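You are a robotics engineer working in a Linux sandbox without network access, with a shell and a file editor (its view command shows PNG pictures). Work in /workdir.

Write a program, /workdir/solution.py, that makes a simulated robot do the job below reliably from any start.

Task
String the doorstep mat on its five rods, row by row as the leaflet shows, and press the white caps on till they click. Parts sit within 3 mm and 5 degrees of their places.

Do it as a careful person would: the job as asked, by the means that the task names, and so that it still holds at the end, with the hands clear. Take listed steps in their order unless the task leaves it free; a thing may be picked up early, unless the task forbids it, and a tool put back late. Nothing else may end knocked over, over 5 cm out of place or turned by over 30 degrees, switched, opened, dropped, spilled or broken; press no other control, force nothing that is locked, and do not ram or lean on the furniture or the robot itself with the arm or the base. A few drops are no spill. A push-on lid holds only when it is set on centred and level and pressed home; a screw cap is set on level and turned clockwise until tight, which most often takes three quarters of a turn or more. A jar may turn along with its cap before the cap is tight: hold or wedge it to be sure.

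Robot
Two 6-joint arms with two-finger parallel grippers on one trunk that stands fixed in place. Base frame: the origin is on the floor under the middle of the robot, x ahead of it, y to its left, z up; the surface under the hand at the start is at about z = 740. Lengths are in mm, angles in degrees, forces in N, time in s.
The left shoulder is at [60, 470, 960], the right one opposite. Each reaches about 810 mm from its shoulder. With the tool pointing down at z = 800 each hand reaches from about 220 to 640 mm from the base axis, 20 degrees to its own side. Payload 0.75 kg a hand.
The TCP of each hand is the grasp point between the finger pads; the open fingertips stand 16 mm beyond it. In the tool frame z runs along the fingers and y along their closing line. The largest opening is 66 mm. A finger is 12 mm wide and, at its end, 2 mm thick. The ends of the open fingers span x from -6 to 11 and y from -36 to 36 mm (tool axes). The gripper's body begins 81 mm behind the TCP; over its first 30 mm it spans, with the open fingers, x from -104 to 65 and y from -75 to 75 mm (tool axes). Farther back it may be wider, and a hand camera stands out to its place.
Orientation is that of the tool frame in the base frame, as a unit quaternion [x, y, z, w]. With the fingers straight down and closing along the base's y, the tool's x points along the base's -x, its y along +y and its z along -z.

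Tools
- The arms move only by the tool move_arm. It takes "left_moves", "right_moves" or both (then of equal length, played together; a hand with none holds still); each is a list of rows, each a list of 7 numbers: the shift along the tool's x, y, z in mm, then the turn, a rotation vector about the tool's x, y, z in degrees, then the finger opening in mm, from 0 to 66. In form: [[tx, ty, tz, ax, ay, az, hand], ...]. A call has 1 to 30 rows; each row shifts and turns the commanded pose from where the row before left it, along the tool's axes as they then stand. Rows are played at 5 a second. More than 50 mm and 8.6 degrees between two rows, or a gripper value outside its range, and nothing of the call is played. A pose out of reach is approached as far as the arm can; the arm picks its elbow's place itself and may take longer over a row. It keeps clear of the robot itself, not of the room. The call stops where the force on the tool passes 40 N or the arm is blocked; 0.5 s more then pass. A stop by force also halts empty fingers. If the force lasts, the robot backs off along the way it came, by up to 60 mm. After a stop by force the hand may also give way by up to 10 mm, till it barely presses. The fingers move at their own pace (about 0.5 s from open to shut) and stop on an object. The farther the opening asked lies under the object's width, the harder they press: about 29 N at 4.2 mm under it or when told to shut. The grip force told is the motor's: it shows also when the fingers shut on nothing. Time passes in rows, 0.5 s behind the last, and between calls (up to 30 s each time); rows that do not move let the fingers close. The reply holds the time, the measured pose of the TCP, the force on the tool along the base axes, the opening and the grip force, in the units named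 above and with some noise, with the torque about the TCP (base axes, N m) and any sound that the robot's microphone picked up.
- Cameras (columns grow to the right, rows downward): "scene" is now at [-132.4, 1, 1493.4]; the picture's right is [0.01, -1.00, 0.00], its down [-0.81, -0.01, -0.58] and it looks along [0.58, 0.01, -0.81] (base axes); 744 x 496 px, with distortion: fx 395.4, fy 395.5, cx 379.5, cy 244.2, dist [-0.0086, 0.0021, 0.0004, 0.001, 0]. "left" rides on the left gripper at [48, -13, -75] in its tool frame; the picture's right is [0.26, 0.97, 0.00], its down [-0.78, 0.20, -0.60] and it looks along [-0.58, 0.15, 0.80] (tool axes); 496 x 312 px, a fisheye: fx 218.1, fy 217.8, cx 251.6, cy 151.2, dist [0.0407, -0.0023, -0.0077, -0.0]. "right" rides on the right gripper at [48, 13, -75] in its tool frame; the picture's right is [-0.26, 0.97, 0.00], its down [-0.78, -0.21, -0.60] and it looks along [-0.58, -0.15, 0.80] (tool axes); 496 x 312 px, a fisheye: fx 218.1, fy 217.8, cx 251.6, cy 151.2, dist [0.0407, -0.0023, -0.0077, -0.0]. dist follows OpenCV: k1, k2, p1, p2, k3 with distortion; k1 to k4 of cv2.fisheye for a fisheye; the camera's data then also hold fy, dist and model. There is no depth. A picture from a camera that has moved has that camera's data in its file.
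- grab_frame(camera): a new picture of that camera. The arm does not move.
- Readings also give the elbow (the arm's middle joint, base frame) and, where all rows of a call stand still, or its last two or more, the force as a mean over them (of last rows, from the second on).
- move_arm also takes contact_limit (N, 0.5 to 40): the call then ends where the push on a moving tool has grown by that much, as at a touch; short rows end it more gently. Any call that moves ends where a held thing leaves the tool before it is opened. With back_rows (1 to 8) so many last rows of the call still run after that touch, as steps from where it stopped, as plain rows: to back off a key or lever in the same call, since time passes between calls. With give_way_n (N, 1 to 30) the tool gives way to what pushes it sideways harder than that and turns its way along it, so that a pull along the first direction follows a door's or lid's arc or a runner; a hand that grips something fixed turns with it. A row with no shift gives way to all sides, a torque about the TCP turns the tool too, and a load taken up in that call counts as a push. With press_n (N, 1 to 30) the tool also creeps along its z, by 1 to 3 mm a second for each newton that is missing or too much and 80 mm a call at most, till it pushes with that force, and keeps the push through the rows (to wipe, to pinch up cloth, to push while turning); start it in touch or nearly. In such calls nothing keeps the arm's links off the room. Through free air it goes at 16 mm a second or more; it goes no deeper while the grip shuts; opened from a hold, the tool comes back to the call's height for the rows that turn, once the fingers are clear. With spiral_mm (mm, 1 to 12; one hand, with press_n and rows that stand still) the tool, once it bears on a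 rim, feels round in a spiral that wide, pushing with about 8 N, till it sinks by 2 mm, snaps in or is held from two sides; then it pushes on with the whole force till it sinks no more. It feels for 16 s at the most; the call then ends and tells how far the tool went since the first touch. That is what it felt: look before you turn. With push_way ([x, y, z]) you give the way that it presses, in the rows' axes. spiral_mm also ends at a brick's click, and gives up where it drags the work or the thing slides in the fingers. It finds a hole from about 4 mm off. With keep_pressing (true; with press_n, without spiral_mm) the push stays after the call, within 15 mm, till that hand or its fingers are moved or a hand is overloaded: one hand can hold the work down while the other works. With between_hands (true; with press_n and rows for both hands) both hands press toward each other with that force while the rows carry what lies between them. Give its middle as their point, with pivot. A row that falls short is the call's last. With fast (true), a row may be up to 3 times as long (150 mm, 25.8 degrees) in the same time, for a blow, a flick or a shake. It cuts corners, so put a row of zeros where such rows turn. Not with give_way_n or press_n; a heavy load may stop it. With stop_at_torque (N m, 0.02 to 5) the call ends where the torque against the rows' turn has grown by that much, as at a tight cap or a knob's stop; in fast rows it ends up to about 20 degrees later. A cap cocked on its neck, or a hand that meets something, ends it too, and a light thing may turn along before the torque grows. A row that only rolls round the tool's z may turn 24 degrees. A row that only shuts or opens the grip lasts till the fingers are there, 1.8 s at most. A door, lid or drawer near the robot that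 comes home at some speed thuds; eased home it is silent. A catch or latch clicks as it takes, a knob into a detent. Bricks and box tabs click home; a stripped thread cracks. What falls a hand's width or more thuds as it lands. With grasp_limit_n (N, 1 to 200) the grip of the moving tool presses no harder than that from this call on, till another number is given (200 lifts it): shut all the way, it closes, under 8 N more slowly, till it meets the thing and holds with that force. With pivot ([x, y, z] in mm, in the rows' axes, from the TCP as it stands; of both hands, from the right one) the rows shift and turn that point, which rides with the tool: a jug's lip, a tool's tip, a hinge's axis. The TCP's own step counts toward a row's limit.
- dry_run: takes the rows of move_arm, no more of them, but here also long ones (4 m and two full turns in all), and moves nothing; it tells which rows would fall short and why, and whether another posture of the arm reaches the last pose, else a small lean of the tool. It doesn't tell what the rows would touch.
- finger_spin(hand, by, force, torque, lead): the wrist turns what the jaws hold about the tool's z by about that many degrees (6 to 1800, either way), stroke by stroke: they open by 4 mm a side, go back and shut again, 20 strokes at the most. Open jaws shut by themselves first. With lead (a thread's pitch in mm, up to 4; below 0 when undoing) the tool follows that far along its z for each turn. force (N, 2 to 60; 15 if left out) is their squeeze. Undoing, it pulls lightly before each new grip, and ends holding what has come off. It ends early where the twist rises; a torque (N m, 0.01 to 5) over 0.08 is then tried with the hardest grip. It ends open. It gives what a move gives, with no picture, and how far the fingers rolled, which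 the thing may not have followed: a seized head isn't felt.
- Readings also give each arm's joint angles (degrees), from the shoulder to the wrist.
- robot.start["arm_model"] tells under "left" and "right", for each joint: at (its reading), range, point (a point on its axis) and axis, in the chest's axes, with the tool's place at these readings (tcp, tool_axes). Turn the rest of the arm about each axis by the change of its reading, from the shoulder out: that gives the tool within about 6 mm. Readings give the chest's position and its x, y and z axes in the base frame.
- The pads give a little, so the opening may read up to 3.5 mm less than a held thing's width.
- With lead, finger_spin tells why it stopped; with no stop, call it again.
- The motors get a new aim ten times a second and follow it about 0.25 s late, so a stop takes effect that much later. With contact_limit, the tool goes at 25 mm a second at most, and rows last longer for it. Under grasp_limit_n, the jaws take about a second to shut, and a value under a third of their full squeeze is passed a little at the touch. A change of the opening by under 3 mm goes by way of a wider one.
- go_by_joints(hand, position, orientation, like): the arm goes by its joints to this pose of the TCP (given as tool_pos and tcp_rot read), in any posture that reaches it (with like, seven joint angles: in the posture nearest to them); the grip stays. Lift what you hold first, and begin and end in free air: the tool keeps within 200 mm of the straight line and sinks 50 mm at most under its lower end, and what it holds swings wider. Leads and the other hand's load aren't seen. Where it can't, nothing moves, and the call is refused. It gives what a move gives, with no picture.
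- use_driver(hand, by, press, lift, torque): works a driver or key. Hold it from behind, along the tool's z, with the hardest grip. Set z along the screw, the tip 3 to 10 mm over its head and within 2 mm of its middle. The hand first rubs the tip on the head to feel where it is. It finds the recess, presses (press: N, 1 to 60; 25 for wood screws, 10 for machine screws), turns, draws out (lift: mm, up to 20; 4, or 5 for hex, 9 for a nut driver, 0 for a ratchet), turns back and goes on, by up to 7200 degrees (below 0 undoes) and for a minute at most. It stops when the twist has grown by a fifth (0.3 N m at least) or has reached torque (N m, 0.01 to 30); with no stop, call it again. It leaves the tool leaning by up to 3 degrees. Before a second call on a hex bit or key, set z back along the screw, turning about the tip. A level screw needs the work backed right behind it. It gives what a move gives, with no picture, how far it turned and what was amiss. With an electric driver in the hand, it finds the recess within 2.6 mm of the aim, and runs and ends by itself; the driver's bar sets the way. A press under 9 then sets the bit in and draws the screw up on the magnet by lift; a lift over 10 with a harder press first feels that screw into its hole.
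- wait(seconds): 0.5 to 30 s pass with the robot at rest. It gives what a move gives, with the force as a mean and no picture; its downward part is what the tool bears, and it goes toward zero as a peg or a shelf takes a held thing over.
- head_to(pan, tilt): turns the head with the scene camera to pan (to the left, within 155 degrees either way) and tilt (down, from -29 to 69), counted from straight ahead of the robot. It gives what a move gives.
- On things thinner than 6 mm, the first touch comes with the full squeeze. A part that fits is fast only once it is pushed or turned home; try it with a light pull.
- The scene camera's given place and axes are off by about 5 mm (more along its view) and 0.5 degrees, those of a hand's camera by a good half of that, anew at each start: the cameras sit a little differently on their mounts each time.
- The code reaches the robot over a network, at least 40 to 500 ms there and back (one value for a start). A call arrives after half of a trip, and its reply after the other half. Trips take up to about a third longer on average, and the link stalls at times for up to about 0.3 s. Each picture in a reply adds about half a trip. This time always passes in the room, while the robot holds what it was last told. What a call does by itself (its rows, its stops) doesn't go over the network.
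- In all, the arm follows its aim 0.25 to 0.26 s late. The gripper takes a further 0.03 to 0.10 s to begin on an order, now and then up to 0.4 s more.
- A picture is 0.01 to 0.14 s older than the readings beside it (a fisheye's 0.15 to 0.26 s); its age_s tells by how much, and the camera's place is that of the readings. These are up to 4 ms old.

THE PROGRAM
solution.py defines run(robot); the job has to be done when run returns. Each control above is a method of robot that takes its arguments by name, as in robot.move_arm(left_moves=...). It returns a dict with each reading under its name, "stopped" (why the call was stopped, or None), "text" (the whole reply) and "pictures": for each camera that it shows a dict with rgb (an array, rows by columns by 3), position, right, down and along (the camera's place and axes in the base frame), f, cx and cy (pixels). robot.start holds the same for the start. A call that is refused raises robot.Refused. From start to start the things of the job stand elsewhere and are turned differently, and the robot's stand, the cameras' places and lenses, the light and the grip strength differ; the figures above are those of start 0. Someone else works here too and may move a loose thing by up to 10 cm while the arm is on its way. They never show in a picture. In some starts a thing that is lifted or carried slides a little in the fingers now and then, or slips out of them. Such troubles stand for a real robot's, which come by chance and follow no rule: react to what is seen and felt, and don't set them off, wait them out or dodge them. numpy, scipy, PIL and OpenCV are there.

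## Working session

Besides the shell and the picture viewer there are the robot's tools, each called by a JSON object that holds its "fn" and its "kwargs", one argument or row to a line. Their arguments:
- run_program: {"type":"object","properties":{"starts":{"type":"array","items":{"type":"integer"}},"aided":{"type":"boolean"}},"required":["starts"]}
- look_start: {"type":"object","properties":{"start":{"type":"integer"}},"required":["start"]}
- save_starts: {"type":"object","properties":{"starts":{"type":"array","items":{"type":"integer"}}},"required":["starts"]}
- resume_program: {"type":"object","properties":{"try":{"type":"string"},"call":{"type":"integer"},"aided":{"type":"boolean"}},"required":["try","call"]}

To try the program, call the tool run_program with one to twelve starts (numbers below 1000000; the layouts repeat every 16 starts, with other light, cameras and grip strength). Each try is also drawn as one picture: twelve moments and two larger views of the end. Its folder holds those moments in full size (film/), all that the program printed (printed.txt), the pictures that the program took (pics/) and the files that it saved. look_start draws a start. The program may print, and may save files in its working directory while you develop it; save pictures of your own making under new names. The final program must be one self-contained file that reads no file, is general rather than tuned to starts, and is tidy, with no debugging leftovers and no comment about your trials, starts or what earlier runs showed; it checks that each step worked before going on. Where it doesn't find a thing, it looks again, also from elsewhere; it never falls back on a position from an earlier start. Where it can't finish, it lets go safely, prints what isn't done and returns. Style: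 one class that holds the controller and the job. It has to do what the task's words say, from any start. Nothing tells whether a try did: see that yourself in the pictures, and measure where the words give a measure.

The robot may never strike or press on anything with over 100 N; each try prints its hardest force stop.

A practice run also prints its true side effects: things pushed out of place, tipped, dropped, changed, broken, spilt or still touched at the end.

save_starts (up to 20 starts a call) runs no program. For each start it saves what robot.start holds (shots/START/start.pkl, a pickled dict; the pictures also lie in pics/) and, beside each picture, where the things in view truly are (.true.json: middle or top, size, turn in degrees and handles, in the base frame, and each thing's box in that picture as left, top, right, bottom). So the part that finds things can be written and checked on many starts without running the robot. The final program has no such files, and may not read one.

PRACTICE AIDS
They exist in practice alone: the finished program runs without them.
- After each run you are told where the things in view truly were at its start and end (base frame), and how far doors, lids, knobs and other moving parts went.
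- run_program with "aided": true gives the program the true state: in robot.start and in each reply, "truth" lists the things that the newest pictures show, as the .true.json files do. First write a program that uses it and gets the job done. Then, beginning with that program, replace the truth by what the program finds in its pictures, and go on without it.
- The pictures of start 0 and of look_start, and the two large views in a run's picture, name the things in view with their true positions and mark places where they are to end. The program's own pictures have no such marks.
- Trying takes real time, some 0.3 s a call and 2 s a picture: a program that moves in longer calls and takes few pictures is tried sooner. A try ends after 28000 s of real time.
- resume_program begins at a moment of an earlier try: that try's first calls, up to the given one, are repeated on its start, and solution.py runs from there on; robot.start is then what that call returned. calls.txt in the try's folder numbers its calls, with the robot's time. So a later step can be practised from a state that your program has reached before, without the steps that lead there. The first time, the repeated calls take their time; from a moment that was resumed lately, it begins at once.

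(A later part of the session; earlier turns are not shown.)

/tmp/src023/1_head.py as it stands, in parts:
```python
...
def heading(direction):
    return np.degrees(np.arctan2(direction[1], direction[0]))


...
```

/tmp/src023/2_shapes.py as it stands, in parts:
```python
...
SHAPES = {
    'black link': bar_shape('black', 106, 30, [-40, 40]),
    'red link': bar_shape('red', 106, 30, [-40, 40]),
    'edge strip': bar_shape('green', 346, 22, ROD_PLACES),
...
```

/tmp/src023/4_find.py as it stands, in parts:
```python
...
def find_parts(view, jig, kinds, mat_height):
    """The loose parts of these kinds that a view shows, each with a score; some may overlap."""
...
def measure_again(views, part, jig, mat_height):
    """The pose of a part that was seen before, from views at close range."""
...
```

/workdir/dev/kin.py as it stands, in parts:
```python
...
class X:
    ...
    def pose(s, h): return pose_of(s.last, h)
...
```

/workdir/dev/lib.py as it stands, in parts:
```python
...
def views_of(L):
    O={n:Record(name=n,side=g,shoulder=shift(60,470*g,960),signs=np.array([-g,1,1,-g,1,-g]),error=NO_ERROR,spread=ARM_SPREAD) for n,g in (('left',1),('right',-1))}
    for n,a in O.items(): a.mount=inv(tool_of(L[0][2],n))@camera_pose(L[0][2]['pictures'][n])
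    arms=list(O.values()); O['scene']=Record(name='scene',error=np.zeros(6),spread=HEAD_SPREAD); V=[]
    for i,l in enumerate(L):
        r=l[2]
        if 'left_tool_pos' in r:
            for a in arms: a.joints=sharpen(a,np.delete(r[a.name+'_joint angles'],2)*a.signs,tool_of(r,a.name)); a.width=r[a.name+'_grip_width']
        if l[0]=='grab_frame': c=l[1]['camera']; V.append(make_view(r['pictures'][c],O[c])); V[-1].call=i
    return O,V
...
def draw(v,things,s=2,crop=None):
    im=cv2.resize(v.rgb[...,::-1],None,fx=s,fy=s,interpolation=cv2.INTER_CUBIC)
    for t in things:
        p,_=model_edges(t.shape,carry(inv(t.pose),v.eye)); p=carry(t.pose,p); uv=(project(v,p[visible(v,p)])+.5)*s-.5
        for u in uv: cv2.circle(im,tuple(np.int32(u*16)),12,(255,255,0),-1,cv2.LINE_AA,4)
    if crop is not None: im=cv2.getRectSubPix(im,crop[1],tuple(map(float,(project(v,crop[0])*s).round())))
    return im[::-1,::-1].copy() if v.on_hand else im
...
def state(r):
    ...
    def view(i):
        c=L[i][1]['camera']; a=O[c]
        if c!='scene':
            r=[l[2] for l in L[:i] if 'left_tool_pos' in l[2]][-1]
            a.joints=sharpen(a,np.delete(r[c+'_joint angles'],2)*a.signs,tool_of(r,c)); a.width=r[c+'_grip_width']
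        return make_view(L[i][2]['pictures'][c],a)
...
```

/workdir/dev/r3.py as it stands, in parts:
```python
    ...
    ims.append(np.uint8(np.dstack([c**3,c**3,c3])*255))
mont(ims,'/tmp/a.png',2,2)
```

```bash
cd /workdir/dev; cat src/4_find.py
```

```text
# ---------------------------------------------------------------- finding parts by their colours

CELL = 2.5
PLAN_LEVEL = 763.0


def ramp(values, zero, one):
    return np.clip((values - zero) / (one - zero), 0, 1)


def level_grid(xs, ys, z):
    return np.stack(np.meshgrid(xs, ys, [z]), axis=-1)[:, :, 0].astype(float)


def wood_tint(views, points):
    """The logarithm of the colour that a camera gives to these points of the wooden board."""
    colours = [sample(view.smooth, project(view, points))[visible(view, points, 5)] for view in views]
    logs = np.log(np.vstack(colours) + 4)
    return np.median(logs - logs.mean(1, keepdims=True), axis=0)


def colour_maps(image, tint, window):
    """How well each pixel fits each colour; dark and light are judged within a window."""
    red, green, blue = np.moveaxis(np.log(image + 4) - np.float32(tint), -1, 0)
    light = (red + green + blue) / 3
    light -= cv2.medianBlur((light * 44).astype(np.uint8), window) / 44
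    warm, lime = red - green, green - blue
    grey = ramp(lime, -0.08, -0.2) * ramp(warm, 0.1, 0) * ramp(warm, -0.45, -0.35)
    dark = ramp(light, -0.7, -1.2) * ramp(abs(warm), 0.45, 0.3)
    return {'red': ramp(warm - np.maximum(lime, 0) / 2, 0.25, 0.45),
            'yellow': ramp(lime, 0.12, 0.3) * ramp(abs(warm - lime / 10), 0.3, 0.2) * ramp(light + 2 * lime, 0, 0.3),
            'green': ramp(warm, -0.4, -0.5),
            'black': np.maximum(grey * ramp(light, -0.05, -0.3), dark),
            'white': grey * ramp(light, 0, 0.2),
            'grey': grey}


def stencil(shape, yaw):
    """Weights that reward a part's colour on its footprint and punish it all around."""
    half = int((shape.length / 2 + 26) / CELL)
    cells = np.arange(-half, half + 1) * CELL
    local = carry(turn('z', -yaw), level_grid(cells, cells, 0))[..., :2]
    local[..., 0] = np.maximum(abs(local[..., 0]) - (shape.length - shape.width) / 2, 0)
    beyond = norm(local, axis=-1) - shape.width / 2
    inner, outer = ramp(beyond, 1, -5), ramp(abs(beyond - 16), 9, 3)
    return (inner / inner.sum() - outer / outer.sum()).astype(np.float32)


def colour_peaks(plan, grid, shape, count):
    """The likeliest upright poses of a part in a plan view of its colour, with their scores."""
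    yaws = [0] if shape.round else np.arange(0, 180, 1000 / shape.length)
    scores = np.array([cv2.filter2D(plan, -1, stencil(shape, yaw),
                                    borderType=cv2.BORDER_CONSTANT) for yaw in yaws])
    best = scores.max(0)
    peaks = np.argwhere((best == ndimage.maximum_filter(best, 9)) & (best > 0.2))
    peaks = sorted(map(tuple, peaks), key=lambda peak: -best[peak])[:count]
    return [(best[peak], shift(*grid[peak]) @ turn('z', yaws[scores[:, peak[0], peak[1]].argmax()]))
            for peak in peaks]


def find_jig(view):
    """The jig's pose: of the green bars in the view, the one with the leaflet standing behind it."""
    grid = level_grid(np.arange(300, 900, CELL), np.arange(-600, 600, CELL), JIG_TOP - 4)
    plan = colour_maps(sample(view.smooth, project(view, grid)), view.owner.tint, 41)['green']
    grey = colour_maps(view.smooth, view.owner.tint, 41)['grey']
    paper = level_grid(np.arange(-200, 201, 10), [-108], -16)
    best = Record(score=0.3, pose=None)
    for score, pose in colour_peaks(plan * visible(view, grid), grid, SHAPES['edge strip'], 6):
        pose = shift(z=4) @ pose
        on_paper, before_paper = (sample(grey, project(view, carry(pose, paper + ahead * Y))).mean()
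                                  for ahead in (0, 45))
        if score * (on_paper - before_paper / 2) > best.score:
            best = Record(score=score * (on_paper - before_paper / 2), pose=pose)
    return None if best.pose is None else fit_pose([view], JIG, best.pose, firmness([5, 5, 0.1, 0.1, 0.1, 3])).pose


def spine(part):
    """Points along the middle of a part."""
    half = (part.shape.length - part.shape.width) / 2
    return carry(part.pose, np.outer(np.linspace(-half, half, 1 + int(half / 4)), X))


def core(part):
    """Points throughout a part, short of its surface."""
    return (spine(part)[:, None] + np.array(box(*[(-6, 0, 6)] * 3)) @ part.pose[:3, :3].T).reshape(-1, 3)


def gap(part, other):
    """The clear distance between two parts, seen from above."""
    apart = norm(spine(part)[:, None, :2] - spine(other)[:, :2], axis=-1).min()
    return apart - (part.shape.width + other.shape.width) / 2


def colour_share(view, shape, pose):
    """How much of a part's colour the view shows where the part would be, and how much around it."""
    if view.colours is None:
        view.colours = colour_maps(view.smooth, view.owner.tint, 199 if view.on_hand else 61)
    plan = view.colours['grey' if shape.colour == 'white' else shape.colour]
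    inner = core(Record(shape=shape, pose=pose))
    outer = shape.skin[::3] * (1 + 14 / np.ptp(shape.corners, axis=0))
    outer = carry(pose, outer[~screened(shape, carry(inv(pose), view.eye), outer, 2)])
    shares = []
    for points in (inner, outer):
        points = points[visible(view, points, 4)]
        shares.append(sample(plan, project(view, points)[None]).mean() if len(points) else 0.0)
    return shares


def hole_fit(view, shape, pose):
    """From -1 to 1, how well the end that a cap turns to the view shows a hole or none, as it should."""
    facing = unit(carry(inv(pose), view.eye))[2]
    points = carry(pose, np.array([circle(radius, np.sign(facing) * shape.height / 2) for radius in (1, 2.2, 6.3)]))
    if abs(facing) < 0.35 or not visible(view, points).all():
        return 0
    light = np.log(sample(view.smooth, project(view, points))[..., 0] + 4)
    return np.sign(facing) * (1 - 2 * ramp(np.percentile(light[2], 30) - light[:2].min(), 0.05, 0.17))


def measure_loose(views, shape, places, jig, effort=0):
    """The pose of a part that lies near one of these places; with more effort, less usual poses are tried."""
    def settled(start, level):
        depths = inset(BOARD, jig, carry(start, shape.corners))
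        start = rested(shape, start, jig, 9 if level else 2)
        level = level and (depths.min() > 3 or depths.max() < -3)
        fit = fit_pose(views, shape, start, firmness([8, 8, 0.7, 0.5, 0.5, 12] if level else [8, 8, 1.5, 12, 12, 12]))
        fit.share, around = np.mean([colour_share(view, shape, fit.pose) for view in views], axis=0)
        fit.upright = level and fit.pose[2, 2] > 0.99
        unsupported = max(hover(shape, fit.pose, jig, -4), -hover(shape, fit.pose, jig, 4))
        fit.merit = fit.evidence + 15 * (fit.share - around) - np.clip(unsupported, 1, 6)
        fit.merit += 2 * level + fit.upright / 2
        fit.ends_known = True
        if shape.colour == 'white':
            holes = sum(hole_fit(view, shape, pose) for view, pose in zip(views, fit.seen))
            fit.merit, fit.ends_known = fit.merit + 1.5 * holes, holes > 0.5
        return fit

    stances = [np.eye(4)]
    if not shape.round:
        stances = [shift(slide) @ turn('x', roll) for slide in ((0, -12, 12) if effort else [0]) for roll in (0, 90)]
    elif effort:
        stances += [turn('z', yaw) @ turn('x', 90) for yaw in range(0, 360, 30)]
        stances += [turn('x', 180)] * (shape.colour == 'white')
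    fits = [settled(place @ stance, True) for place in places for stance in stances]
    random = np.random.default_rng(0)
    for _ in range(2 * effort):
        fits = sorted(fits, key=lambda fit: -fit.merit)[:3]
        if fits[0].upright and min(fits[0].scores) > 0.62:
            break
        for fit, size in product(fits[:], (0.3, 0.3, 0.5, 0.5, 1, 1, 1, 1)):
            step = size * random.normal(size=6) * ([4, 4, 4, 40, 40, 0] if shape.round else [10, 6, 6, 25, 8, 8])
            fits.append(settled(fit.pose @ nudge(np.eye(4), step), False))
        place = levelled(fits[0].pose)
        fits += [settled(shift(*random.normal(size=2) * (3 if shape.round else 9)) @ place @ stance, True)
                 for stance in 3 * stances[:2] + stances]
    return max(fits, key=lambda fit: fit.merit)


def in_sight(view, jig, points, mat_height):
    """Which points the view shows steeply enough, and behind neither the leaflet nor the mat."""
    clear = visible(view, points, 3) & (unit(view.eye - points)[..., 2] > 0.4)
    for body in (LEAFLET, solid(box((-176, 176), (-14, 14), (-16, mat_height + 2)))):
        clear &= ~screened(body, carry(inv(jig), view.eye), carry(inv(jig), points), 2)
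    return clear


def table_spots(jig):
    """Points all over the table, wherever a loose part can lie."""
    spots = level_grid(range(-540, 541, 60), range(-240, 241, 60), PLAN_LEVEL - JIG_TOP).reshape(-1, 3)
    beside, before, between = abs(spots[:, 0]) > 212, spots[:, 1] > 0, spots[:, 1] == -60
    return carry(jig, spots[beside | before | between])


def likely_places(view, jig, shape, grid, mat_height, count):
    """Where on a level grid the view shows a part's colour in its shape, with a score for each place."""
    plan = colour_maps(sample(view.smooth, project(view, grid)), view.owner.tint, 41)[shape.colour]
    on_table = inset(TABLE, jig, grid) > (-10 if shape.colour in ('white', 'yellow') else 8)
    return colour_peaks(plan * (on_table & in_sight(view, jig, grid, mat_height)), grid, shape, count)


def find_parts(view, jig, kinds, mat_height):
    """The loose parts of these kinds that a view shows, each with a score; some may overlap."""
    corners = carry(jig, np.array(box(*TABLE.T, [0])))
    grid = level_grid(*(np.arange(corners[:, i].min() - 20, corners[:, i].max(), CELL) for i in (0, 1)), PLAN_LEVEL)
    found = []
    for kind in kinds:
        for score, place in likely_places(view, jig, SHAPES[kind], grid, mat_height, 12):
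            fit = measure_loose([view], SHAPES[kind], [place], jig)
            found.append(Record(kind=kind, shape=SHAPES[kind], pose=fit.pose, score=score * fit.scores[0] ** 2))
    return found


def measure_again(views, part, jig, mat_height):
    """The pose of a part that was seen before, from views at close range."""
    x, y = part.pose[:2, 3]
    span = np.arange(-70 - part.shape.length / 2, 70 + part.shape.length / 2, CELL)
    places = [levelled(part.pose)]
    for view in views:
        peaks = likely_places(view, jig, part.shape, level_grid(x + span, y + span, PLAN_LEVEL), mat_height, 3)
        places += [place for _, place in peaks if norm(place[:2, 3] - (x, y)) < (18 if part.shape.round else 40)]
    return measure_loose(views, part.shape, places, jig, len(views))


def rough_errors(arm, views, parts):
    """The arm's errors, roughly: those that put the parts on their own colours in all its views."""
    free = np.r_[np.arange(6), 12, 13, 14]
    tests = []
    for view in views:
        maps = colour_maps(view.smooth, arm.tint, 99)
        for colour in ('red', 'yellow', 'green', 'black'):
            points = np.vstack([spine(part)[::3] for part in parts if part.shape.colour == colour] + [view.eye + Z])
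            points = points[visible(view, points, 8) & (norm(points - view.eye, axis=1) < 450)]
            if len(points):
                plan = cv2.GaussianBlur(maps[colour], (0, 0), 5) - cv2.GaussianBlur(maps[colour], (0, 0), 20)
                pixels, motion = project(view, points), []
                for change in np.eye(len(arm.error))[free]:
                    moved = Record(**vars(view))
                    moved.pose = true_camera(view, arm.error + change)
                    moved.eye = moved.pose[:3, 3]
                    motion.append(project(moved, points) - pixels)
                tests.append((plan * (3 if colour == 'yellow' else 1), pixels, np.array(motion)))
    random = np.random.default_rng(0)
    guesses = random.normal(size=(20000, len(free))) * arm.spread[free]
    for _ in range(12):
        scores = sum(sample(plan, pixels + np.tensordot(guesses, motion, 1)).sum(1) for plan, pixels, motion in tests)
        scores -= 0.1 * ((guesses / arm.spread[free]) ** 2).sum(1)
        best = guesses[np.argsort(-scores)[:100]]
        guesses = random.choice(best, 3000)
        guesses += random.multivariate_normal(np.zeros(len(free)), np.cov(best.T) / 2, len(guesses))
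    error = arm.error.copy()
    error[free] += best.mean(0)
    return error


def measure_gripped(view, shape, hold, *more_views):
    """The pose of a part between the view's fingers, where it may have sunk or swung from the given hold."""
    pinch = view.tool @ shift(2, 0, 8) @ turn('y', heading(-view.tool[2, [2, 0]]))
    expected = view.tool @ hold

    def slide_of(pose):
        return step_between(np.eye(4), inv(pinch) @ pose @ inv(expected) @ pinch)

    def settled(pose, aside, down, swing, spread=3):
        start = pinch @ shift(aside, 0, down) @ turn('y', swing) @ inv(pinch) @ pose
        between = pinch @ nudge(np.eye(4), slide_of(start) * [1, 0, 1, 0, 1, 0]) @ inv(pinch) @ expected
        at_pinch = np.eye(6)
        at_pinch[:3, 3:] = np.radians(np.cross(np.eye(3), pinch[:3, 3] - start[:3, 3])).T
        firm = firmness([0.8 if shape.round else spread, 0.7, spread, 0.7, 2 * spread, 0.7], pinch)
        fit = fit_pose([view, *more_views], shape, between, at_pinch.T @ firm @ at_pinch, start)
        slide = slide_of(fit.pose)
        fit.merit = fit.evidence - np.log1p(norm(slide) ** 2 / 9) / 2 - min(abs(slide[0]), 5) * shape.round
        return fit

    def improved(best):
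        sight = carry(inv(pinch), view.eye)[[0, 2]]
        for _ in range(4):
            fits = [settled(best.pose, *near * unit(sight), swing) for near, swing in product((-4, 0, 4), (-5, 0, 5))]
            if max(fit.merit for fit in fits) < best.merit + 0.5:
                break
            best = max(fits, key=lambda fit: fit.merit)
        return best

    first = settled(expected, 0, 0, 0, 1.5)
    if first.scores[0] > 0.55 and norm(slide_of(first.pose)) < 2:
        return first
    fits = [improved(first)]
    if fits[0].scores[0] < 0.68:
        far = [settled(expected, *slide) for slide in product((-6, 0, 6), (-6, 0, 6, 13), range(-32, 33, 8))]
        fits += [improved(fit) for fit in sorted(far, key=lambda fit: -fit.merit)[:3]]
    return max(fits, key=lambda fit: fit.merit + 0.5 * (fit is fits[0]))
```

```bash
cd /workdir/dev; export OMP_NUM_THREADS=1; awk '$1>=268 && $1<=365' ../runs/025_start85/log.txt | grep -v "travel" | cut -c1-200 | head -80; cat mont.py; cat src/2_shapes.py | sed -n 50,105p; python - <<'EOF'
from lib import *
S=state('025_start85')
calls=[i for i,l in enumerate(S.L) if l[0]=='grab_frame' and 278<i<300]+[705,763]
print([(i,S.L[i][1]) for i in calls])
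K={i:p for i,k,p in S.keep}
ims=[]
for i in calls:
    v=S.view(i); im=draw(v,[Record(shape=SHAPES['red link'],pose=K[i])] if i in K else [],1 if v.on_hand else 3,None if v.on_hand else (np.array([433,-176,776.]),(496,312)))
    cv2.putText(im,str(i),(5,20),0,.7,(0,255,255),2); ims.append(im)
while len(ims)%3: ims.append(0*ims[0])
cv2.imwrite('/tmp/a.png',np.vstack([np.hstack(ims[i:i+3]) for i in range(0,len(ims),3)]))
EOF
```

```text
269   inspect red link [451.0 -161.6 763.9] [-0.06 0.91 -0.09] up 1.00 [0.78] 1.00 True
269 PLAN 2 red link [451.0 -161.6 763.9] right 13.91 rods [-40.0 0.0 9.5] lean 50 49 depth 50 t 494
271     glide [1.0 -1.0 -18.6] miss [0.1 0.5 1.7 0.0 0.2 0.0] F [-4.2 -0.6 3.2] w 59.10 q3 100.01
273   near [0.1 1.4 0.1 -0.0 -0.0 0.1] [0.84]
273   near share 1.00
274     glide [-0.0 0.9 -16.9] miss [-0.4 -1.0 -0.7 0.0 0.1 0.0] F [-5.4 -2.0 2.7] w 59.10 q3 99.63
275     glide [0.4 1.0 -13.3] miss [-0.2 -1.1 -0.3 0.0 0.2 -0.2] F [-5.6 -2.3 4.3] w 59.10 q3 99.29
276     glide [0.2 1.1 0.3] miss [-0.11 -0.46 -0.31 0.09 -0.37 0.23] F [-5.9 -2.3 2.7] w 59.10 q3 99.23
278   near [-0.13 0.13 0.75 -0.13 0.12 0.01] [0.80 0.76]
278   near share 1.00
280   gripped 23.20 23.20
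281     glide [0.0 0.0 24.2] miss [1.4 0.5 1.2 0.0 -0.1 -0.3] F [7.3 2.5 -6.1] w 23.20 q3 99.46
283   held [-1.2 0.2 0.5 -0.0 0.2 0.1] [0.71] at [454.3 -160.3 790.3]
284 STOP ['stopped in row 8 (right hand): the held thing left the tool; the commanded pose is now the measured one']
284 SETBACK the red link slipped out of the fingers
286   changes [0.14 0.14 0.17]
286   sits red link scene [-0.11 0.04 -0.39] 0.41 0.00
286   found red link [514.1 -212.0 760.6] 0.63 scene
288   inspect red link [486.6 -182.9 760.4] [-27.6 29.1 -0.2] up 0.00 [0.48] 0.35 True
290   inspect red link [488.2 -186.6 766.7] [-26.0 25.5 6.1] up -0.04 [0.28 0.29] 0.22 True
293   inspect red link [463.0 -179.8 766.5] [-51.2 32.2 5.9] up -0.16 [0.29 0.38 0.17] 0.54 True
293 SETBACK the red link is not where it was seen
295   changes [0.14 0.17 0.17]
295   sits red link scene [-0.11 0.03 -0.42] 0.41 0.00
297   search [492.0 -197.7 762.8] True 142
299   search [432.0 -197.5 762.8] True 125
301   search [611.8 -258.2 762.8] True 119
303   search [612.2 -138.2 762.8] True 108
305   search [492.4 -77.7 762.8] True 105
307   search [372.0 -197.3 762.8] True 103
309   search [612.4 -78.2 762.8] True 98
311   search [371.5 -317.3 762.8] True 97
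313   search [311.8 -257.0 762.8] True 88
315   search [612.7 -18.2 762.8] True 85
317   search [731.8 -258.6 762.8] True 84
319   search [312.4 -77.0 762.8] True 77
321   search [311.3 -377.0 762.8] True 71
324   search [612.9 41.8 762.8] True 66
327   search [791.8 -258.8 762.8] True 65
329   search [550.9 -497.9 762.8] True 63
332   search [613.1 101.8 762.8] True 60
334   search [313.1 103.0 762.8] True 49
336   search [313.6 223.0 762.8] True 38
338   search [733.6 221.4 762.8] True 28
340   search [553.8 282.1 762.8] True 19
342   search [793.6 221.2 762.8] True 9
344   search [314.0 343.0 762.8] True 7
346   search [674.7 521.6 762.8] True 0
349   inspect red link [685.7 -317.7 764.6] [0.12 -0.84 0.59] up 1.00 [0.84] 1.00 True
349 PLAN 2 red link [685.7 -317.7 764.6] right 15.94 rest [0.0 0.0 15.2] lean 26 19 depth 0 t 688
351     glide [1.4 -2.1 -22.6] miss [-0.1 1.5 0.0 -0.1 -0.2 0.1] F [1.0 0.8 2.4] w 59.10 q3 49.99
353   near [-1.2 1.0 0.8 0.0 -0.0 0.2] [0.77]
353   near share 1.00
354     glide [-1.1 -0.4 -14.3] miss [1.1 -0.4 1.3 0.2 0.0 -0.0] F [2.2 1.4 3.0] w 59.10 q3 50.41
355     glide [-1.1 0.4 -15.3] miss [-1.5 -2.1 -0.6 0.0 0.3 -0.3] F [2.9 0.7 2.8] w 59.10 q3 51.43
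356     glide [1.5 2.1 0.6] miss [-0.8 -0.3 -2.7 -0.3 0.2 0.2] F [-5.9 -2.8 2.2] w 59.10 q3 51.11
357     glide [0.8 0.3 2.7] miss [-0.9 0.3 -2.7 0.0 0.1 -0.0] F [-8.8 -1.8 1.5] w 59.10 q3 51.10
358     glide [0.9 -0.3 2.7] miss [-0.7 0.3 -2.6 0.1 0.1 -0.1] F [-3.0 -1.1 -0.5] w 59.10 q3 51.09
359     glide [0.7 -0.3 2.6] miss [-0.4 0.3 -1.3 -0.0 0.2 0.0] F [-9.4 -2.7 -0.1] w 59.10 q3 50.78
361   near [-1.1 1.0 1.1 0.1 -0.0 0.2] [0.77 0.79]
361   near share 1.00
363   gripped 23.40 23.20
364     glide [0.0 0.0 24.5] miss [-0.3 -0.1 -1.9 -0.1 0.3 0.1] F [0.6 0.2 -5.2] w 23.40 q3 49.68
import sys, cv2, numpy as np
def mont(files, out, cols=2, scale=1.0, crop=None):
    ims=[]
    for f in files:
        im=cv2.imread(f) if isinstance(f,str) else f
        if crop: im=im[crop[1]:crop[3],crop[0]:crop[2]]
        im=cv2.resize(im,None,fx=scale,fy=scale,interpolation=cv2.INTER_CUBIC)
        ims.append(im)
    h=max(i.shape[0] for i in ims); w=max(i.shape[1] for i in ims)
    rows=(len(ims)+cols-1)//cols
    M=np.zeros((rows*h,cols*w,3),np.uint8)
    for k,im in enumerate(ims):
        M[(k//cols)*h:(k//cols)*h+im.shape[0],(k%cols)*w:(k%cols)*w+im.shape[1]]=im
    cv2.imwrite(out,M)


ROD_PLACES = [160, 80, 0, -80, -160]
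HOLE = 7.3
SHAPES = {
    'black link': bar_shape('black', 106, 30, [-40, 40]),
    'red link': bar_shape('red', 106, 30, [-40, 40]),
    'edge strip': bar_shape('green', 346, 22, ROD_PLACES),
    'spacer': part_shape('yellow', [circle(12, z) for z in (15, -15)], [0]),
    'cap': part_shape('white', [circle(8.6, 9), circle(10, 4.5), circle(10, -7.5), circle(9.3, -9)], [0]),
}

# The jig's frame lies in the middle of the top of the mat edge that carries the rods, x along them.
BOARD_TOP, TABLE_TOP, JIG_TOP = 749.0, 740.0, 779.0
ROD_LENGTH, ROD_RADIUS = 155.0, 3.0
JIG = Record(rim=ring(346, 22, 6, 0))
BOARD = np.array([[-463, -298], [463, 260]])
TABLE = np.array([[-600, -330], [600, 282]])
RAILS = solid(box((-189, 189), (-38, 38), (-30, -11)))
LEAFLET = solid(box((-212, 212), (-101, -367), [-30]) + box((-212, 212), [-234], [241]))


def inset(area, jig, points):
    """How far the points lie inside an area of the jig's frame."""
    local = carry(inv(jig), points)[..., :2]
    return np.minimum(local - area[0], area[1] - local).min(-1)


def hover(shape, pose, jig, border=0):
    """How high a part floats over the table or the board, of which a border is left out."""
    points = carry(pose, shape.skin)
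    return (points[:, 2] - np.where(inset(BOARD, jig, points) > border, BOARD_TOP, TABLE_TOP)).min()


def rested(shape, pose, jig, border=0):
    """The pose, raised or lowered till the part touches table or board."""
    return shift(z=-hover(shape, pose, jig, border)) @ pose


def fingers(opening):
    """The two fingers in the tool frame."""
    sections = [(16.5, (-5, 9), 3), (-36, (-26, 25), 24), (-50, (-28, 28), 28), (-74, (-20, 20), 28)]
    return [solid([corner for z, xs, thick in sections
                   for corner in box(xs, (side * opening / 2, side * (opening / 2 + thick)), [z])])
            for side in (1, -1)]


def screened(body, eye, points, margin):
    """Which points the body, grown by the margin, hides from the eye."""
    outside = body.planes[:, :3] @ eye + body.planes[:, 3] - margin
    rate = (points - eye) @ body.planes[:, :3].T + 1e-9
    crossing = -outside / rate
    enters = np.where(rate < 0, crossing, 0).max(-1, initial=0)
    leaves = np.where(rate > 0, crossing, 1).min(-1, initial=1)
    return enters < leaves

[(283, {'camera': 'right'}), (286, {'camera': 'scene'}), (288, {'camera': 'right'}), (290, {'camera': 'right'}), (293, {'camera': 'right'}), (295, {'camera': 'scene'}), (297, {'camera': 'right'}), (299, {'camera': 'right'}), (705, {'camera': 'right'}), (763, {'camera': 'right'})]
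```

View /tmp/a.png

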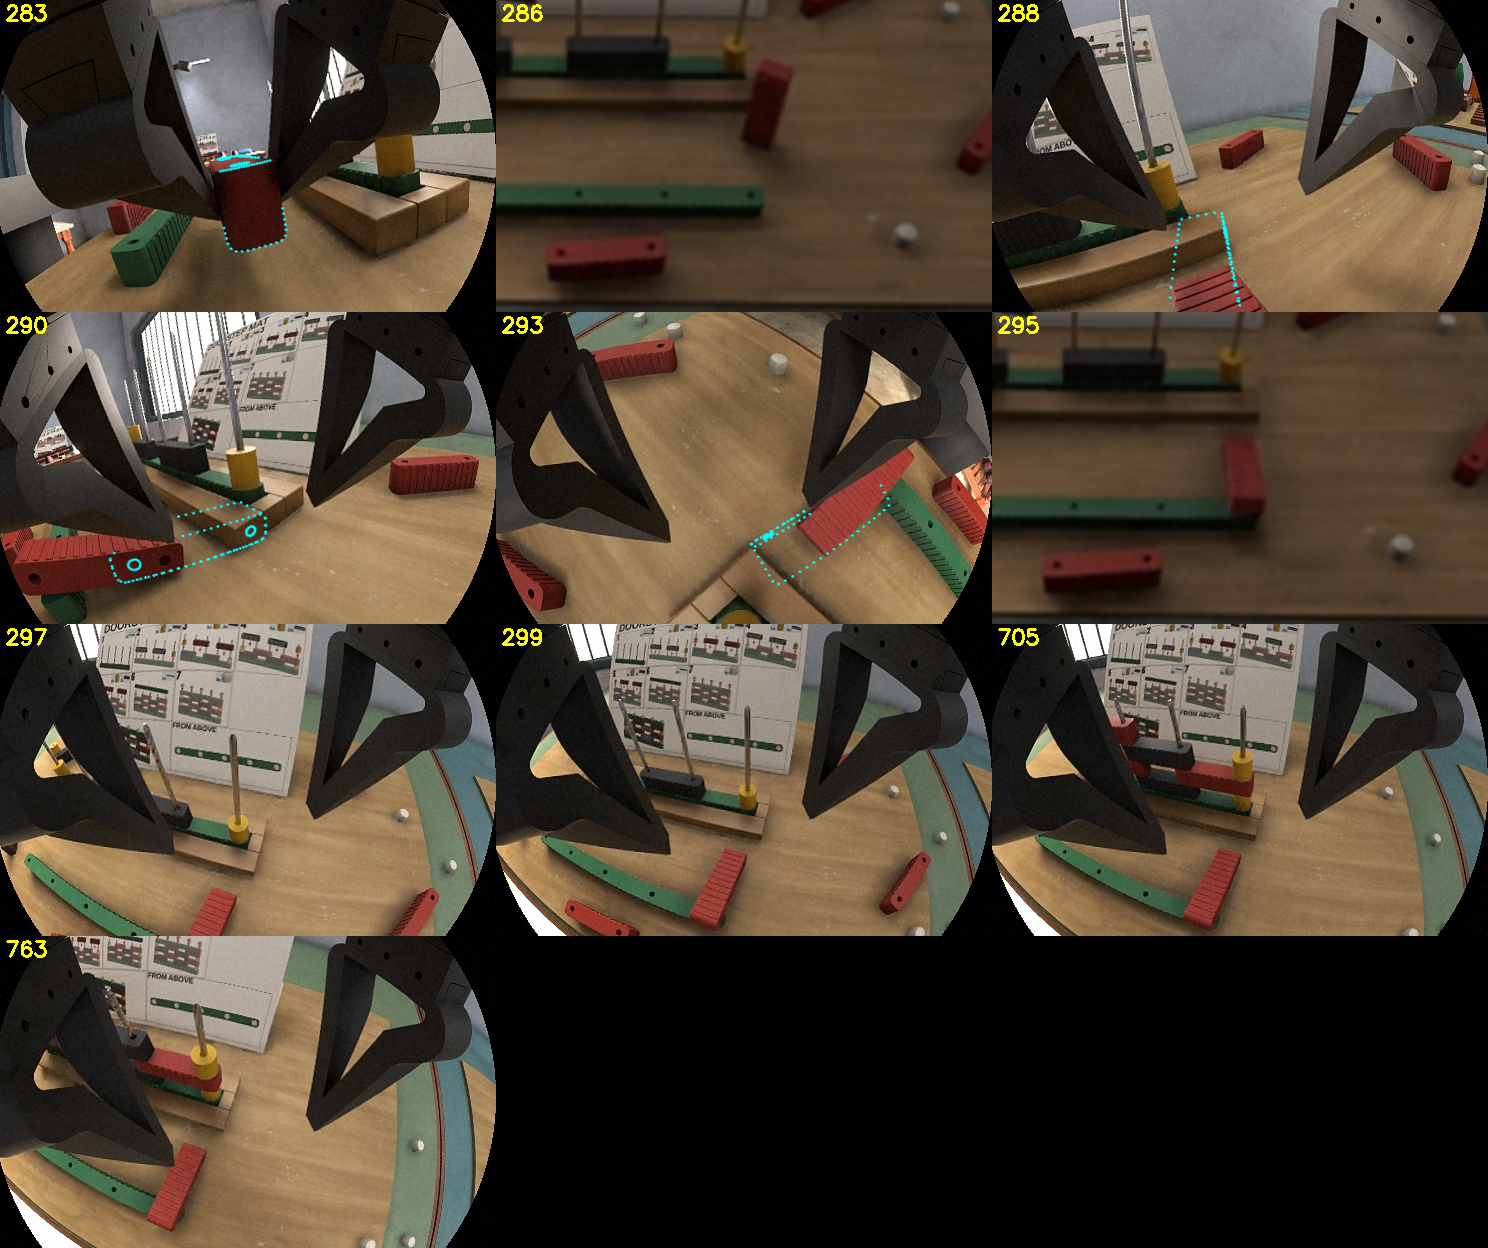

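```bash
cd /workdir/runs; ls -d 0[12]*_start*/log.txt | wc -l; for f in 0[12]*_start*/log.txt; do grep -A14 "SETBACK.*slipped" $f | grep "slipped\|found" | cut -c1-90 | sed "s|^|${f%/*} |"; done; cd ../dev; cat src/3_vision.py
```

```text
75
013_start10 124 SETBACK the black link slipped out of the fingers
013_start10 127   found black link [473.8 142.0 760.6] 0.33 scene
013_start3 336 SETBACK the red link slipped out of the fingers
013_start3 338   found red link [438.6 -307.3 763.9] 0.53 scene
013_start6 372 SETBACK the black link slipped out of the fingers
013_start6 374   found black link [337.0 430.9 763.9] 0.54 scene
014_start9 99 SETBACK the black link slipped out of the fingers
014_start9 102   found black link [480.3 205.3 764.0] 0.45 scene
017_start55 94 SETBACK the edge strip slipped out of the fingers
017_start55 97   found edge strip [399.1 84.9 760.0] 0.76 scene
018_start70 400 SETBACK the black link slipped out of the fingers
018_start70 402   found black link [378.1 428.7 764.0] 0.35 scene
019_start95 847 SETBACK the edge strip slipped out of the fingers
019_start95 849   found edge strip [424.4 8.6 760.0] 0.68 scene
022_start217 590 SETBACK the red link slipped out of the fingers
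022_start217 594   found red link [601.1 -417.5 760.5] 0.40 right
023_start251 95 SETBACK the black link slipped out of the fingers
023_start251 97   found black link [505.5 313.9 764.0] 0.52 scene
025_start85 284 SETBACK the red link slipped out of the fingers
025_start85 286   found red link [514.1 -212.0 760.6] 0.63 scene

# ---------------------------------------------------------------- cameras

def camera_pose(picture):
    pose = shift(*picture['position'])
    axes = np.transpose([picture['right'], picture['down'], picture['along']])
    pose[:3, :3] = Rotation.from_matrix(axes).as_matrix()
    return pose


def make_view(picture, owner):
    """A picture with what is needed to measure in it; its owner is an arm or the head."""
    view = Record(owner=owner, told=camera_pose(picture), rgb=np.asarray(picture['rgb']),
                  focal=np.array([picture['f'], picture.get('fy', picture['f'])]),
                  centre=np.array([picture['cx'], picture['cy']]),
                  lens=picture.get('dist', np.zeros(5)), fisheye=picture.get('model') == 'fisheye', colours=None)
    view.smooth = cv2.GaussianBlur(view.rgb.astype(np.float32), (0, 0), 0.7)
    view.linear = cv2.GaussianBlur((view.rgb.astype(np.float32) / 255) ** 2.2, (0, 0), 0.7)
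    view.on_hand = owner.name != 'scene'
    if view.on_hand:
        view.joints = sharpen(owner, owner.joints, view.told @ inv(owner.mount))
        view.fingers = fingers(owner.width)
    place_view(view)
    return view


def true_camera(view, error):
    """The camera's pose, if its owner has these errors."""
    if not view.on_hand:
        return nudge(view.told, error)
    return arm_frames(view.owner, view.joints, error)[-1] @ nudge(view.owner.mount, error[SEAT])


def place_view(view):
    """Brings the view's pose up to date with what is known of its owner's errors."""
    view.pose = true_camera(view, view.owner.error)
    view.eye = view.pose[:3, 3]
    if view.on_hand:
        view.tool = arm_frames(view.owner, view.joints, view.owner.error)[-1]


def project(view, points):
    """The pixels at which the view shows the points."""
    local = (points - view.eye) @ view.pose[:3, :3]
    k = view.lens
    if view.fisheye:
        angle = np.arctan2(norm(local[..., :2], axis=-1, keepdims=True), local[..., 2:])
        flat = unit(local[..., :2]) * angle * np.polyval([*k[3::-1], 1], np.minimum(angle ** 2, 2))
    else:
        flat = np.clip(local[..., :2] / np.maximum(local[..., 2:], 1), -2, 2)
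        square = (flat ** 2).sum(-1, keepdims=True)
        skew = np.array([k[3], k[2]])
        flat = flat * (np.polyval([k[4], k[1], k[0], 1], square) + 2 * (flat @ skew)[..., None]) + square * skew
    return flat * view.focal + view.centre


def visible(view, points, margin=1.0):
    """Which points lie in the picture and not behind the camera's own fingers."""
    pixels = project(view, points)
    size = np.array(view.rgb.shape[1::-1])
    seen = np.all((pixels > 3) & (pixels < size - 4), axis=-1)
    if view.on_hand:
        seen &= (norm(pixels - view.centre, axis=-1) < 0.47 * size[0]) & (norm(points - view.eye, axis=-1) > 18)
        to_tool = inv(view.tool)
        for finger in view.fingers:
            seen[seen] = ~screened(finger, carry(to_tool, view.eye), carry(to_tool, points[seen]), margin)
    return seen


def sample(image, pixels):
    """The image's values at a two-dimensional array of pixels."""
    return cv2.remap(image, pixels.astype(np.float32), None, cv2.INTER_LINEAR, borderMode=cv2.BORDER_REPLICATE)


# ---------------------------------------------------------------- measuring poses by their edges

def loop_samples(loop, eye, count):
    """Points on a closed line, evenly spread as seen from the eye, and the line's directions there."""
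    legs = np.roll(loop, -1, axis=0) - loop
    sights = unit(loop - eye)
    run = np.r_[0, np.cumsum(norm(np.roll(sights, -1, axis=0) - sights, axis=1))]
    at = np.interp((np.arange(count) + 0.5) * run[-1] / count, run, np.arange(len(run)))
    leg = at.astype(int)
    return loop[leg] + legs[leg] * (at - leg)[:, None], unit(legs[leg])


def model_edges(shape, eye):
    """Points and directions of the edges that a part or the jig shows to the eye, in its own frame."""
    if shape is JIG:
        edges = [loop_samples(JIG.rim, eye, 100)]
        for place, side in product(ROD_PLACES, (-1, 1)):
            if norm(eye - [place, 0, ROD_LENGTH]) < 250:
                flank = place * X + side * ROD_RADIUS * unit(np.cross(Z, eye - place * X))
                heights = np.arange(10, ROD_LENGTH - 14, 6)
                edges.append((flank + np.outer(heights, Z), np.tile(Z, (len(heights), 1))))
    else:
        ahead = unit(-eye)
        across = unit(np.cross(ahead, [0.3, 0.5, 0.8]))
        rays = (shape.corners - eye) @ np.transpose([across, np.cross(ahead, across), ahead])
        flat = 1000 * rays[:, :2] / np.maximum(rays[:, 2:], 1)
        outline = shape.corners[cv2.convexHull(flat.astype(np.float32), returnPoints=False)[:, 0]]
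        count = 24 + int(shape.length / 4)
        edges = [loop_samples(outline, eye, count)]
        for rim in shape.ends:
            level = rim[0, 2]
            if eye[2] / level > 1:
                edges.append(loop_samples(rim, eye, count))
                if shape.colour != 'white' or level < 0:
                    edges += [loop_samples(circle(HOLE / 2, level) + place * X, eye, 16)
                              for place in shape.holes]
    return (np.vstack(column) for column in zip(*edges))


def common_offsets(clearness, offsets, slope, radius):
    """Where each edge lies at the one shift of the whole model that brings the most of them onto edges."""
    ways = slope @ np.linalg.eigh(slope.T @ slope)[1][:, 1:] / np.median(norm(slope, axis=1))
    shifts = np.array(list(product(np.arange(-radius, radius + 1), repeat=2)))
    tried = shifts @ ways.T
    columns = np.clip(np.rint((tried - offsets[0]) * 2).astype(int), 0, len(offsets) - 1)
    scores = clearness[np.arange(len(slope)), columns].sum(1)
    return tried[np.argmax(scores * (1 - 0.1 * (norm(shifts, axis=1) / radius) ** 2))]


def match_edges(view, shape, pose, radius):
    """Seeks each of the model's edges within so many pixels.

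    Gives the normal equations for the step that brings the pose onto the edges found, a score
    from 0 to 1 for how well the pose fits as it is, and the evidence: how much it explains.
    """
    points, directions = model_edges(shape, carry(inv(pose), view.eye))
    points, directions = carry(pose, points), directions @ pose[:3, :3].T
    seen = visible(view, points)
    if seen.sum() < 16:
        return Record(matrix=np.zeros((6, 6)), vector=np.zeros(6), score=0.0, evidence=0.0)
    points, directions = points[seen], directions[seen]
    pixels = project(view, points)
    motion = (project(view, points[:, None] + 0.1 * np.eye(3)) - pixels[:, None]) / 0.1
    along = unit(np.einsum('ni,nij->nj', directions, motion))
    normal = along @ [[0, 1], [-1, 0]]
    slope = np.einsum('nij,nj->ni', motion, normal)

    radius = radius if view.on_hand else min(radius, 4)
    offsets = np.arange(-radius - 2, radius + 2.1, 0.5)
    grid = pixels[:, None] + offsets[:, None] * normal[:, None]
    profile = sum(sample(view.linear, grid + side * along[:, None]) for side in (-1, 0, 1)) / 3
    level = (profile[:, 2:] + profile[:, :-2]).mean(2) / 4 + profile.mean((1, 2))[:, None] / 2
    contrast = norm(profile[:, 2:] - profile[:, :-2], axis=2) / (level + 0.01)
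    before, middle, after, offsets = contrast[:, :-2], contrast[:, 1:-1], contrast[:, 2:], offsets[2:-2]
    agreed = np.zeros(len(points))
    if radius > 3:
        agreed = common_offsets(middle / (middle + 0.5), offsets, slope, radius)
    window = 1.5 + radius / 4
    peaks = middle * ((middle >= before) & (middle > after))
    choice = np.argmax(np.sqrt(peaks) * np.exp(-((offsets - agreed[:, None]) / window) ** 2), axis=1)
    best = np.arange(len(points)), choice
    vertex = (after - before)[best] / np.maximum((2 * middle - before - after)[best], 1e-6)
    miss = offsets[choice] + 0.25 * np.clip(vertex, -1, 1)
    clear = peaks[best] ** 2 / (peaks[best] ** 2 + 0.15 ** 2)

    scatter = 0.4 ** 2 + (0.25 * norm(slope, axis=1)) ** 2
    trust = clear / (1 + (miss - agreed) ** 2 / (scatter + (window / 2.5) ** 2)) ** 2
    crowding = np.exp(-cdist(pixels, pixels, 'sqeuclidean') / 25).sum(1)
    weight = trust * min(1, 2 * trust.mean()) ** 2 / (2 * scatter * np.maximum(crowding, 2))
    rows = np.c_[slope, np.radians(np.cross(points - pose[:3, 3], slope))]
    hits = clear * np.exp(-miss ** 2 / (4 * scatter))
    return Record(matrix=rows.T @ (rows * weight[:, None]), vector=rows.T @ (weight * miss),
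                  score=hits.sum() / (len(hits) + 4), evidence=((hits - 0.3) / crowding).sum())


def firmness(spread, frame=np.eye(4)):
    """How firmly a pose is known (its inverse covariance), from its spread along a frame's axes."""
    axes = np.kron(np.eye(2), frame[:3, :3])
    return axes @ np.diag(1 / np.square(spread)) @ axes.T


def fit_pose(views, shape, expected, firm, start=None, radii=(12, 8, 5, 4, 3, 2, 2, 2)):
    """Lets a pose settle on the edges in the views, held to the expected one as firmly as given.

    Views from different places may disagree by up to a millimetre, so each has a slip of its own.
    """
    pose, slips = expected if start is None else start, np.zeros((len(views), 3))
    slip_firm = np.clip(norm(views[0].eye - views[-1].eye) / 100, 0.01, 0.8) ** -2
    links = [np.c_[np.eye(6), np.kron(own, np.eye(6, 3))] for own in np.eye(len(views))]
    for radius in radii:
        matches = [match_edges(view, shape, shift(*slip) @ pose, radius) for view, slip in zip(views, slips)]
        matrix = block_diag(firm, slip_firm * np.eye(slips.size))
        vector = np.r_[firm @ step_between(pose, expected), -slip_firm * slips.ravel()]
        for link, match in zip(links, matches):
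            matrix, vector = matrix + link.T @ match.matrix @ link, vector + link.T @ match.vector
        step = np.linalg.solve(matrix, vector)
        pose, slips = nudge(pose, step[:6]), slips + step[6:].reshape(-1, 3)
    return Record(pose=pose, seen=[shift(*slip) @ pose for slip in slips], scores=[match.score for match in matches],
                  evidence=sum(match.evidence for match in matches))


def adjust(views, things, radii):
    """Fits the errors of arms and head and the poses of the things to all views at once."""
    owners = list({view.owner.name: view.owner for view in views}.values())
    ends = np.cumsum([len(owner.error) for owner in owners] + [6] * len(things))
    spans = np.split(np.arange(ends[-1]), ends[:-1])
    for view in views:
        place_view(view)
    for radius in radii:
        matrix, vector = np.zeros((ends[-1], ends[-1])), np.zeros(ends[-1])
        for owner, span in zip(owners, spans):
            matrix[span, span], vector[span] = 1 / owner.spread ** 2, -owner.error / owner.spread ** 2
            for view in [view for view in views if view.owner is owner]:
                effect = np.transpose([step_between(view.pose, true_camera(view, owner.error + 0.01 * change)) / 0.01
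                                       for change in np.eye(len(span))])
                for thing, own in zip(things, spans[len(owners):]):
                    lever = thing.pose[:3, 3] - view.eye
                    if view.on_hand and norm(lever) > 420:
                        continue
                    match = match_edges(view, thing.shape, thing.pose, radius)
                    swing = np.radians(np.cross(effect[3:].T, lever)).T
                    link = np.c_[-np.vstack([effect[:3] + swing, effect[3:]]), np.eye(6)]
                    both = np.r_[span, own]
                    matrix[np.ix_(both, both)] += link.T @ match.matrix @ link
                    vector[both] += link.T @ match.vector
        for thing, own in zip(things, spans[len(owners):]):
            matrix[np.ix_(own, own)] += thing.firm
            vector[own] += thing.firm @ step_between(thing.pose, thing.expected)
        step = np.linalg.solve(matrix, vector)
        for owner, span in zip(owners, spans):
            owner.error = owner.error + step[span]
        for thing, own in zip(things, spans[len(owners):]):
            thing.pose = nudge(thing.pose, step[own])
        for view in views:
            place_view(view)
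```

```bash
cd /workdir/dev; export OMP_NUM_THREADS=1; cat > tprop.py <<'EOF'
from lib import *
S=state('025_start85'); jig=S.jig
def d(p): return '%s yaw %.0f pitch %.0f up %.2f'%(p[:3,3].round(1),heading(p[:3,0]),np.degrees(np.arcsin(p[2,0])),p[2,2])
for i in (286,295,297,299,705,763):
    v=S.view(i)
    for p in find_parts(v,jig,['red link'],30):
        if norm(p.pose[:2,3]-(460,-180))<90: print(i,d(p.pose),round(p.score,2))
part=[p for p in find_parts(S.view(295),jig,['red link'],30) if norm(p.pose[:2,3]-(460,-180))<90][0]
for vs in ([290],[293],[290,293],[290,293,299]):
    fit=measure_again([S.view(i) for i in vs],part,jig,30); print(vs,d(fit.pose),np.round(fit.scores,2),round(fit.share,2))
EOF
python tprop.py
```

```text
286 [ 514.1 -212.   760.6] yaw 160 pitch 0 up -0.00 0.63
295 [ 434.6 -181.5  764. ] yaw 179 pitch -0 up 1.00 0.17
297 [ 459.2 -177.1  760.6] yaw 163 pitch -0 up 0.00 0.03
297 [ 443.2 -176.3  764. ] yaw 162 pitch -0 up 1.00 0.03
299 [ 427.6 -173.1  760.6] yaw 171 pitch 0 up 0.00 0.16
705 [ 429.5 -172.9  760.5] yaw 171 pitch 0 up 0.00 0.17
763 [ 425.4 -172.1  760.7] yaw 172 pitch 0 up 0.00 0.16
[290] [ 431.6 -160.2  764. ] yaw 155 pitch -0 up 1.00 [0.5] 1.0
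[293] [ 422.3 -171.2  760.6] yaw 171 pitch 0 up -0.00 [0.62] 1.0
[290, 293] [ 430.4 -164.4  766.7] yaw 154 pitch -1 up 1.00 [0.5 0.2] 0.87
[290, 293, 299] [ 427.  -176.7  776. ] yaw 176 pitch 17 up 0.00 [0.82 0.65 0.56] 1.0
```

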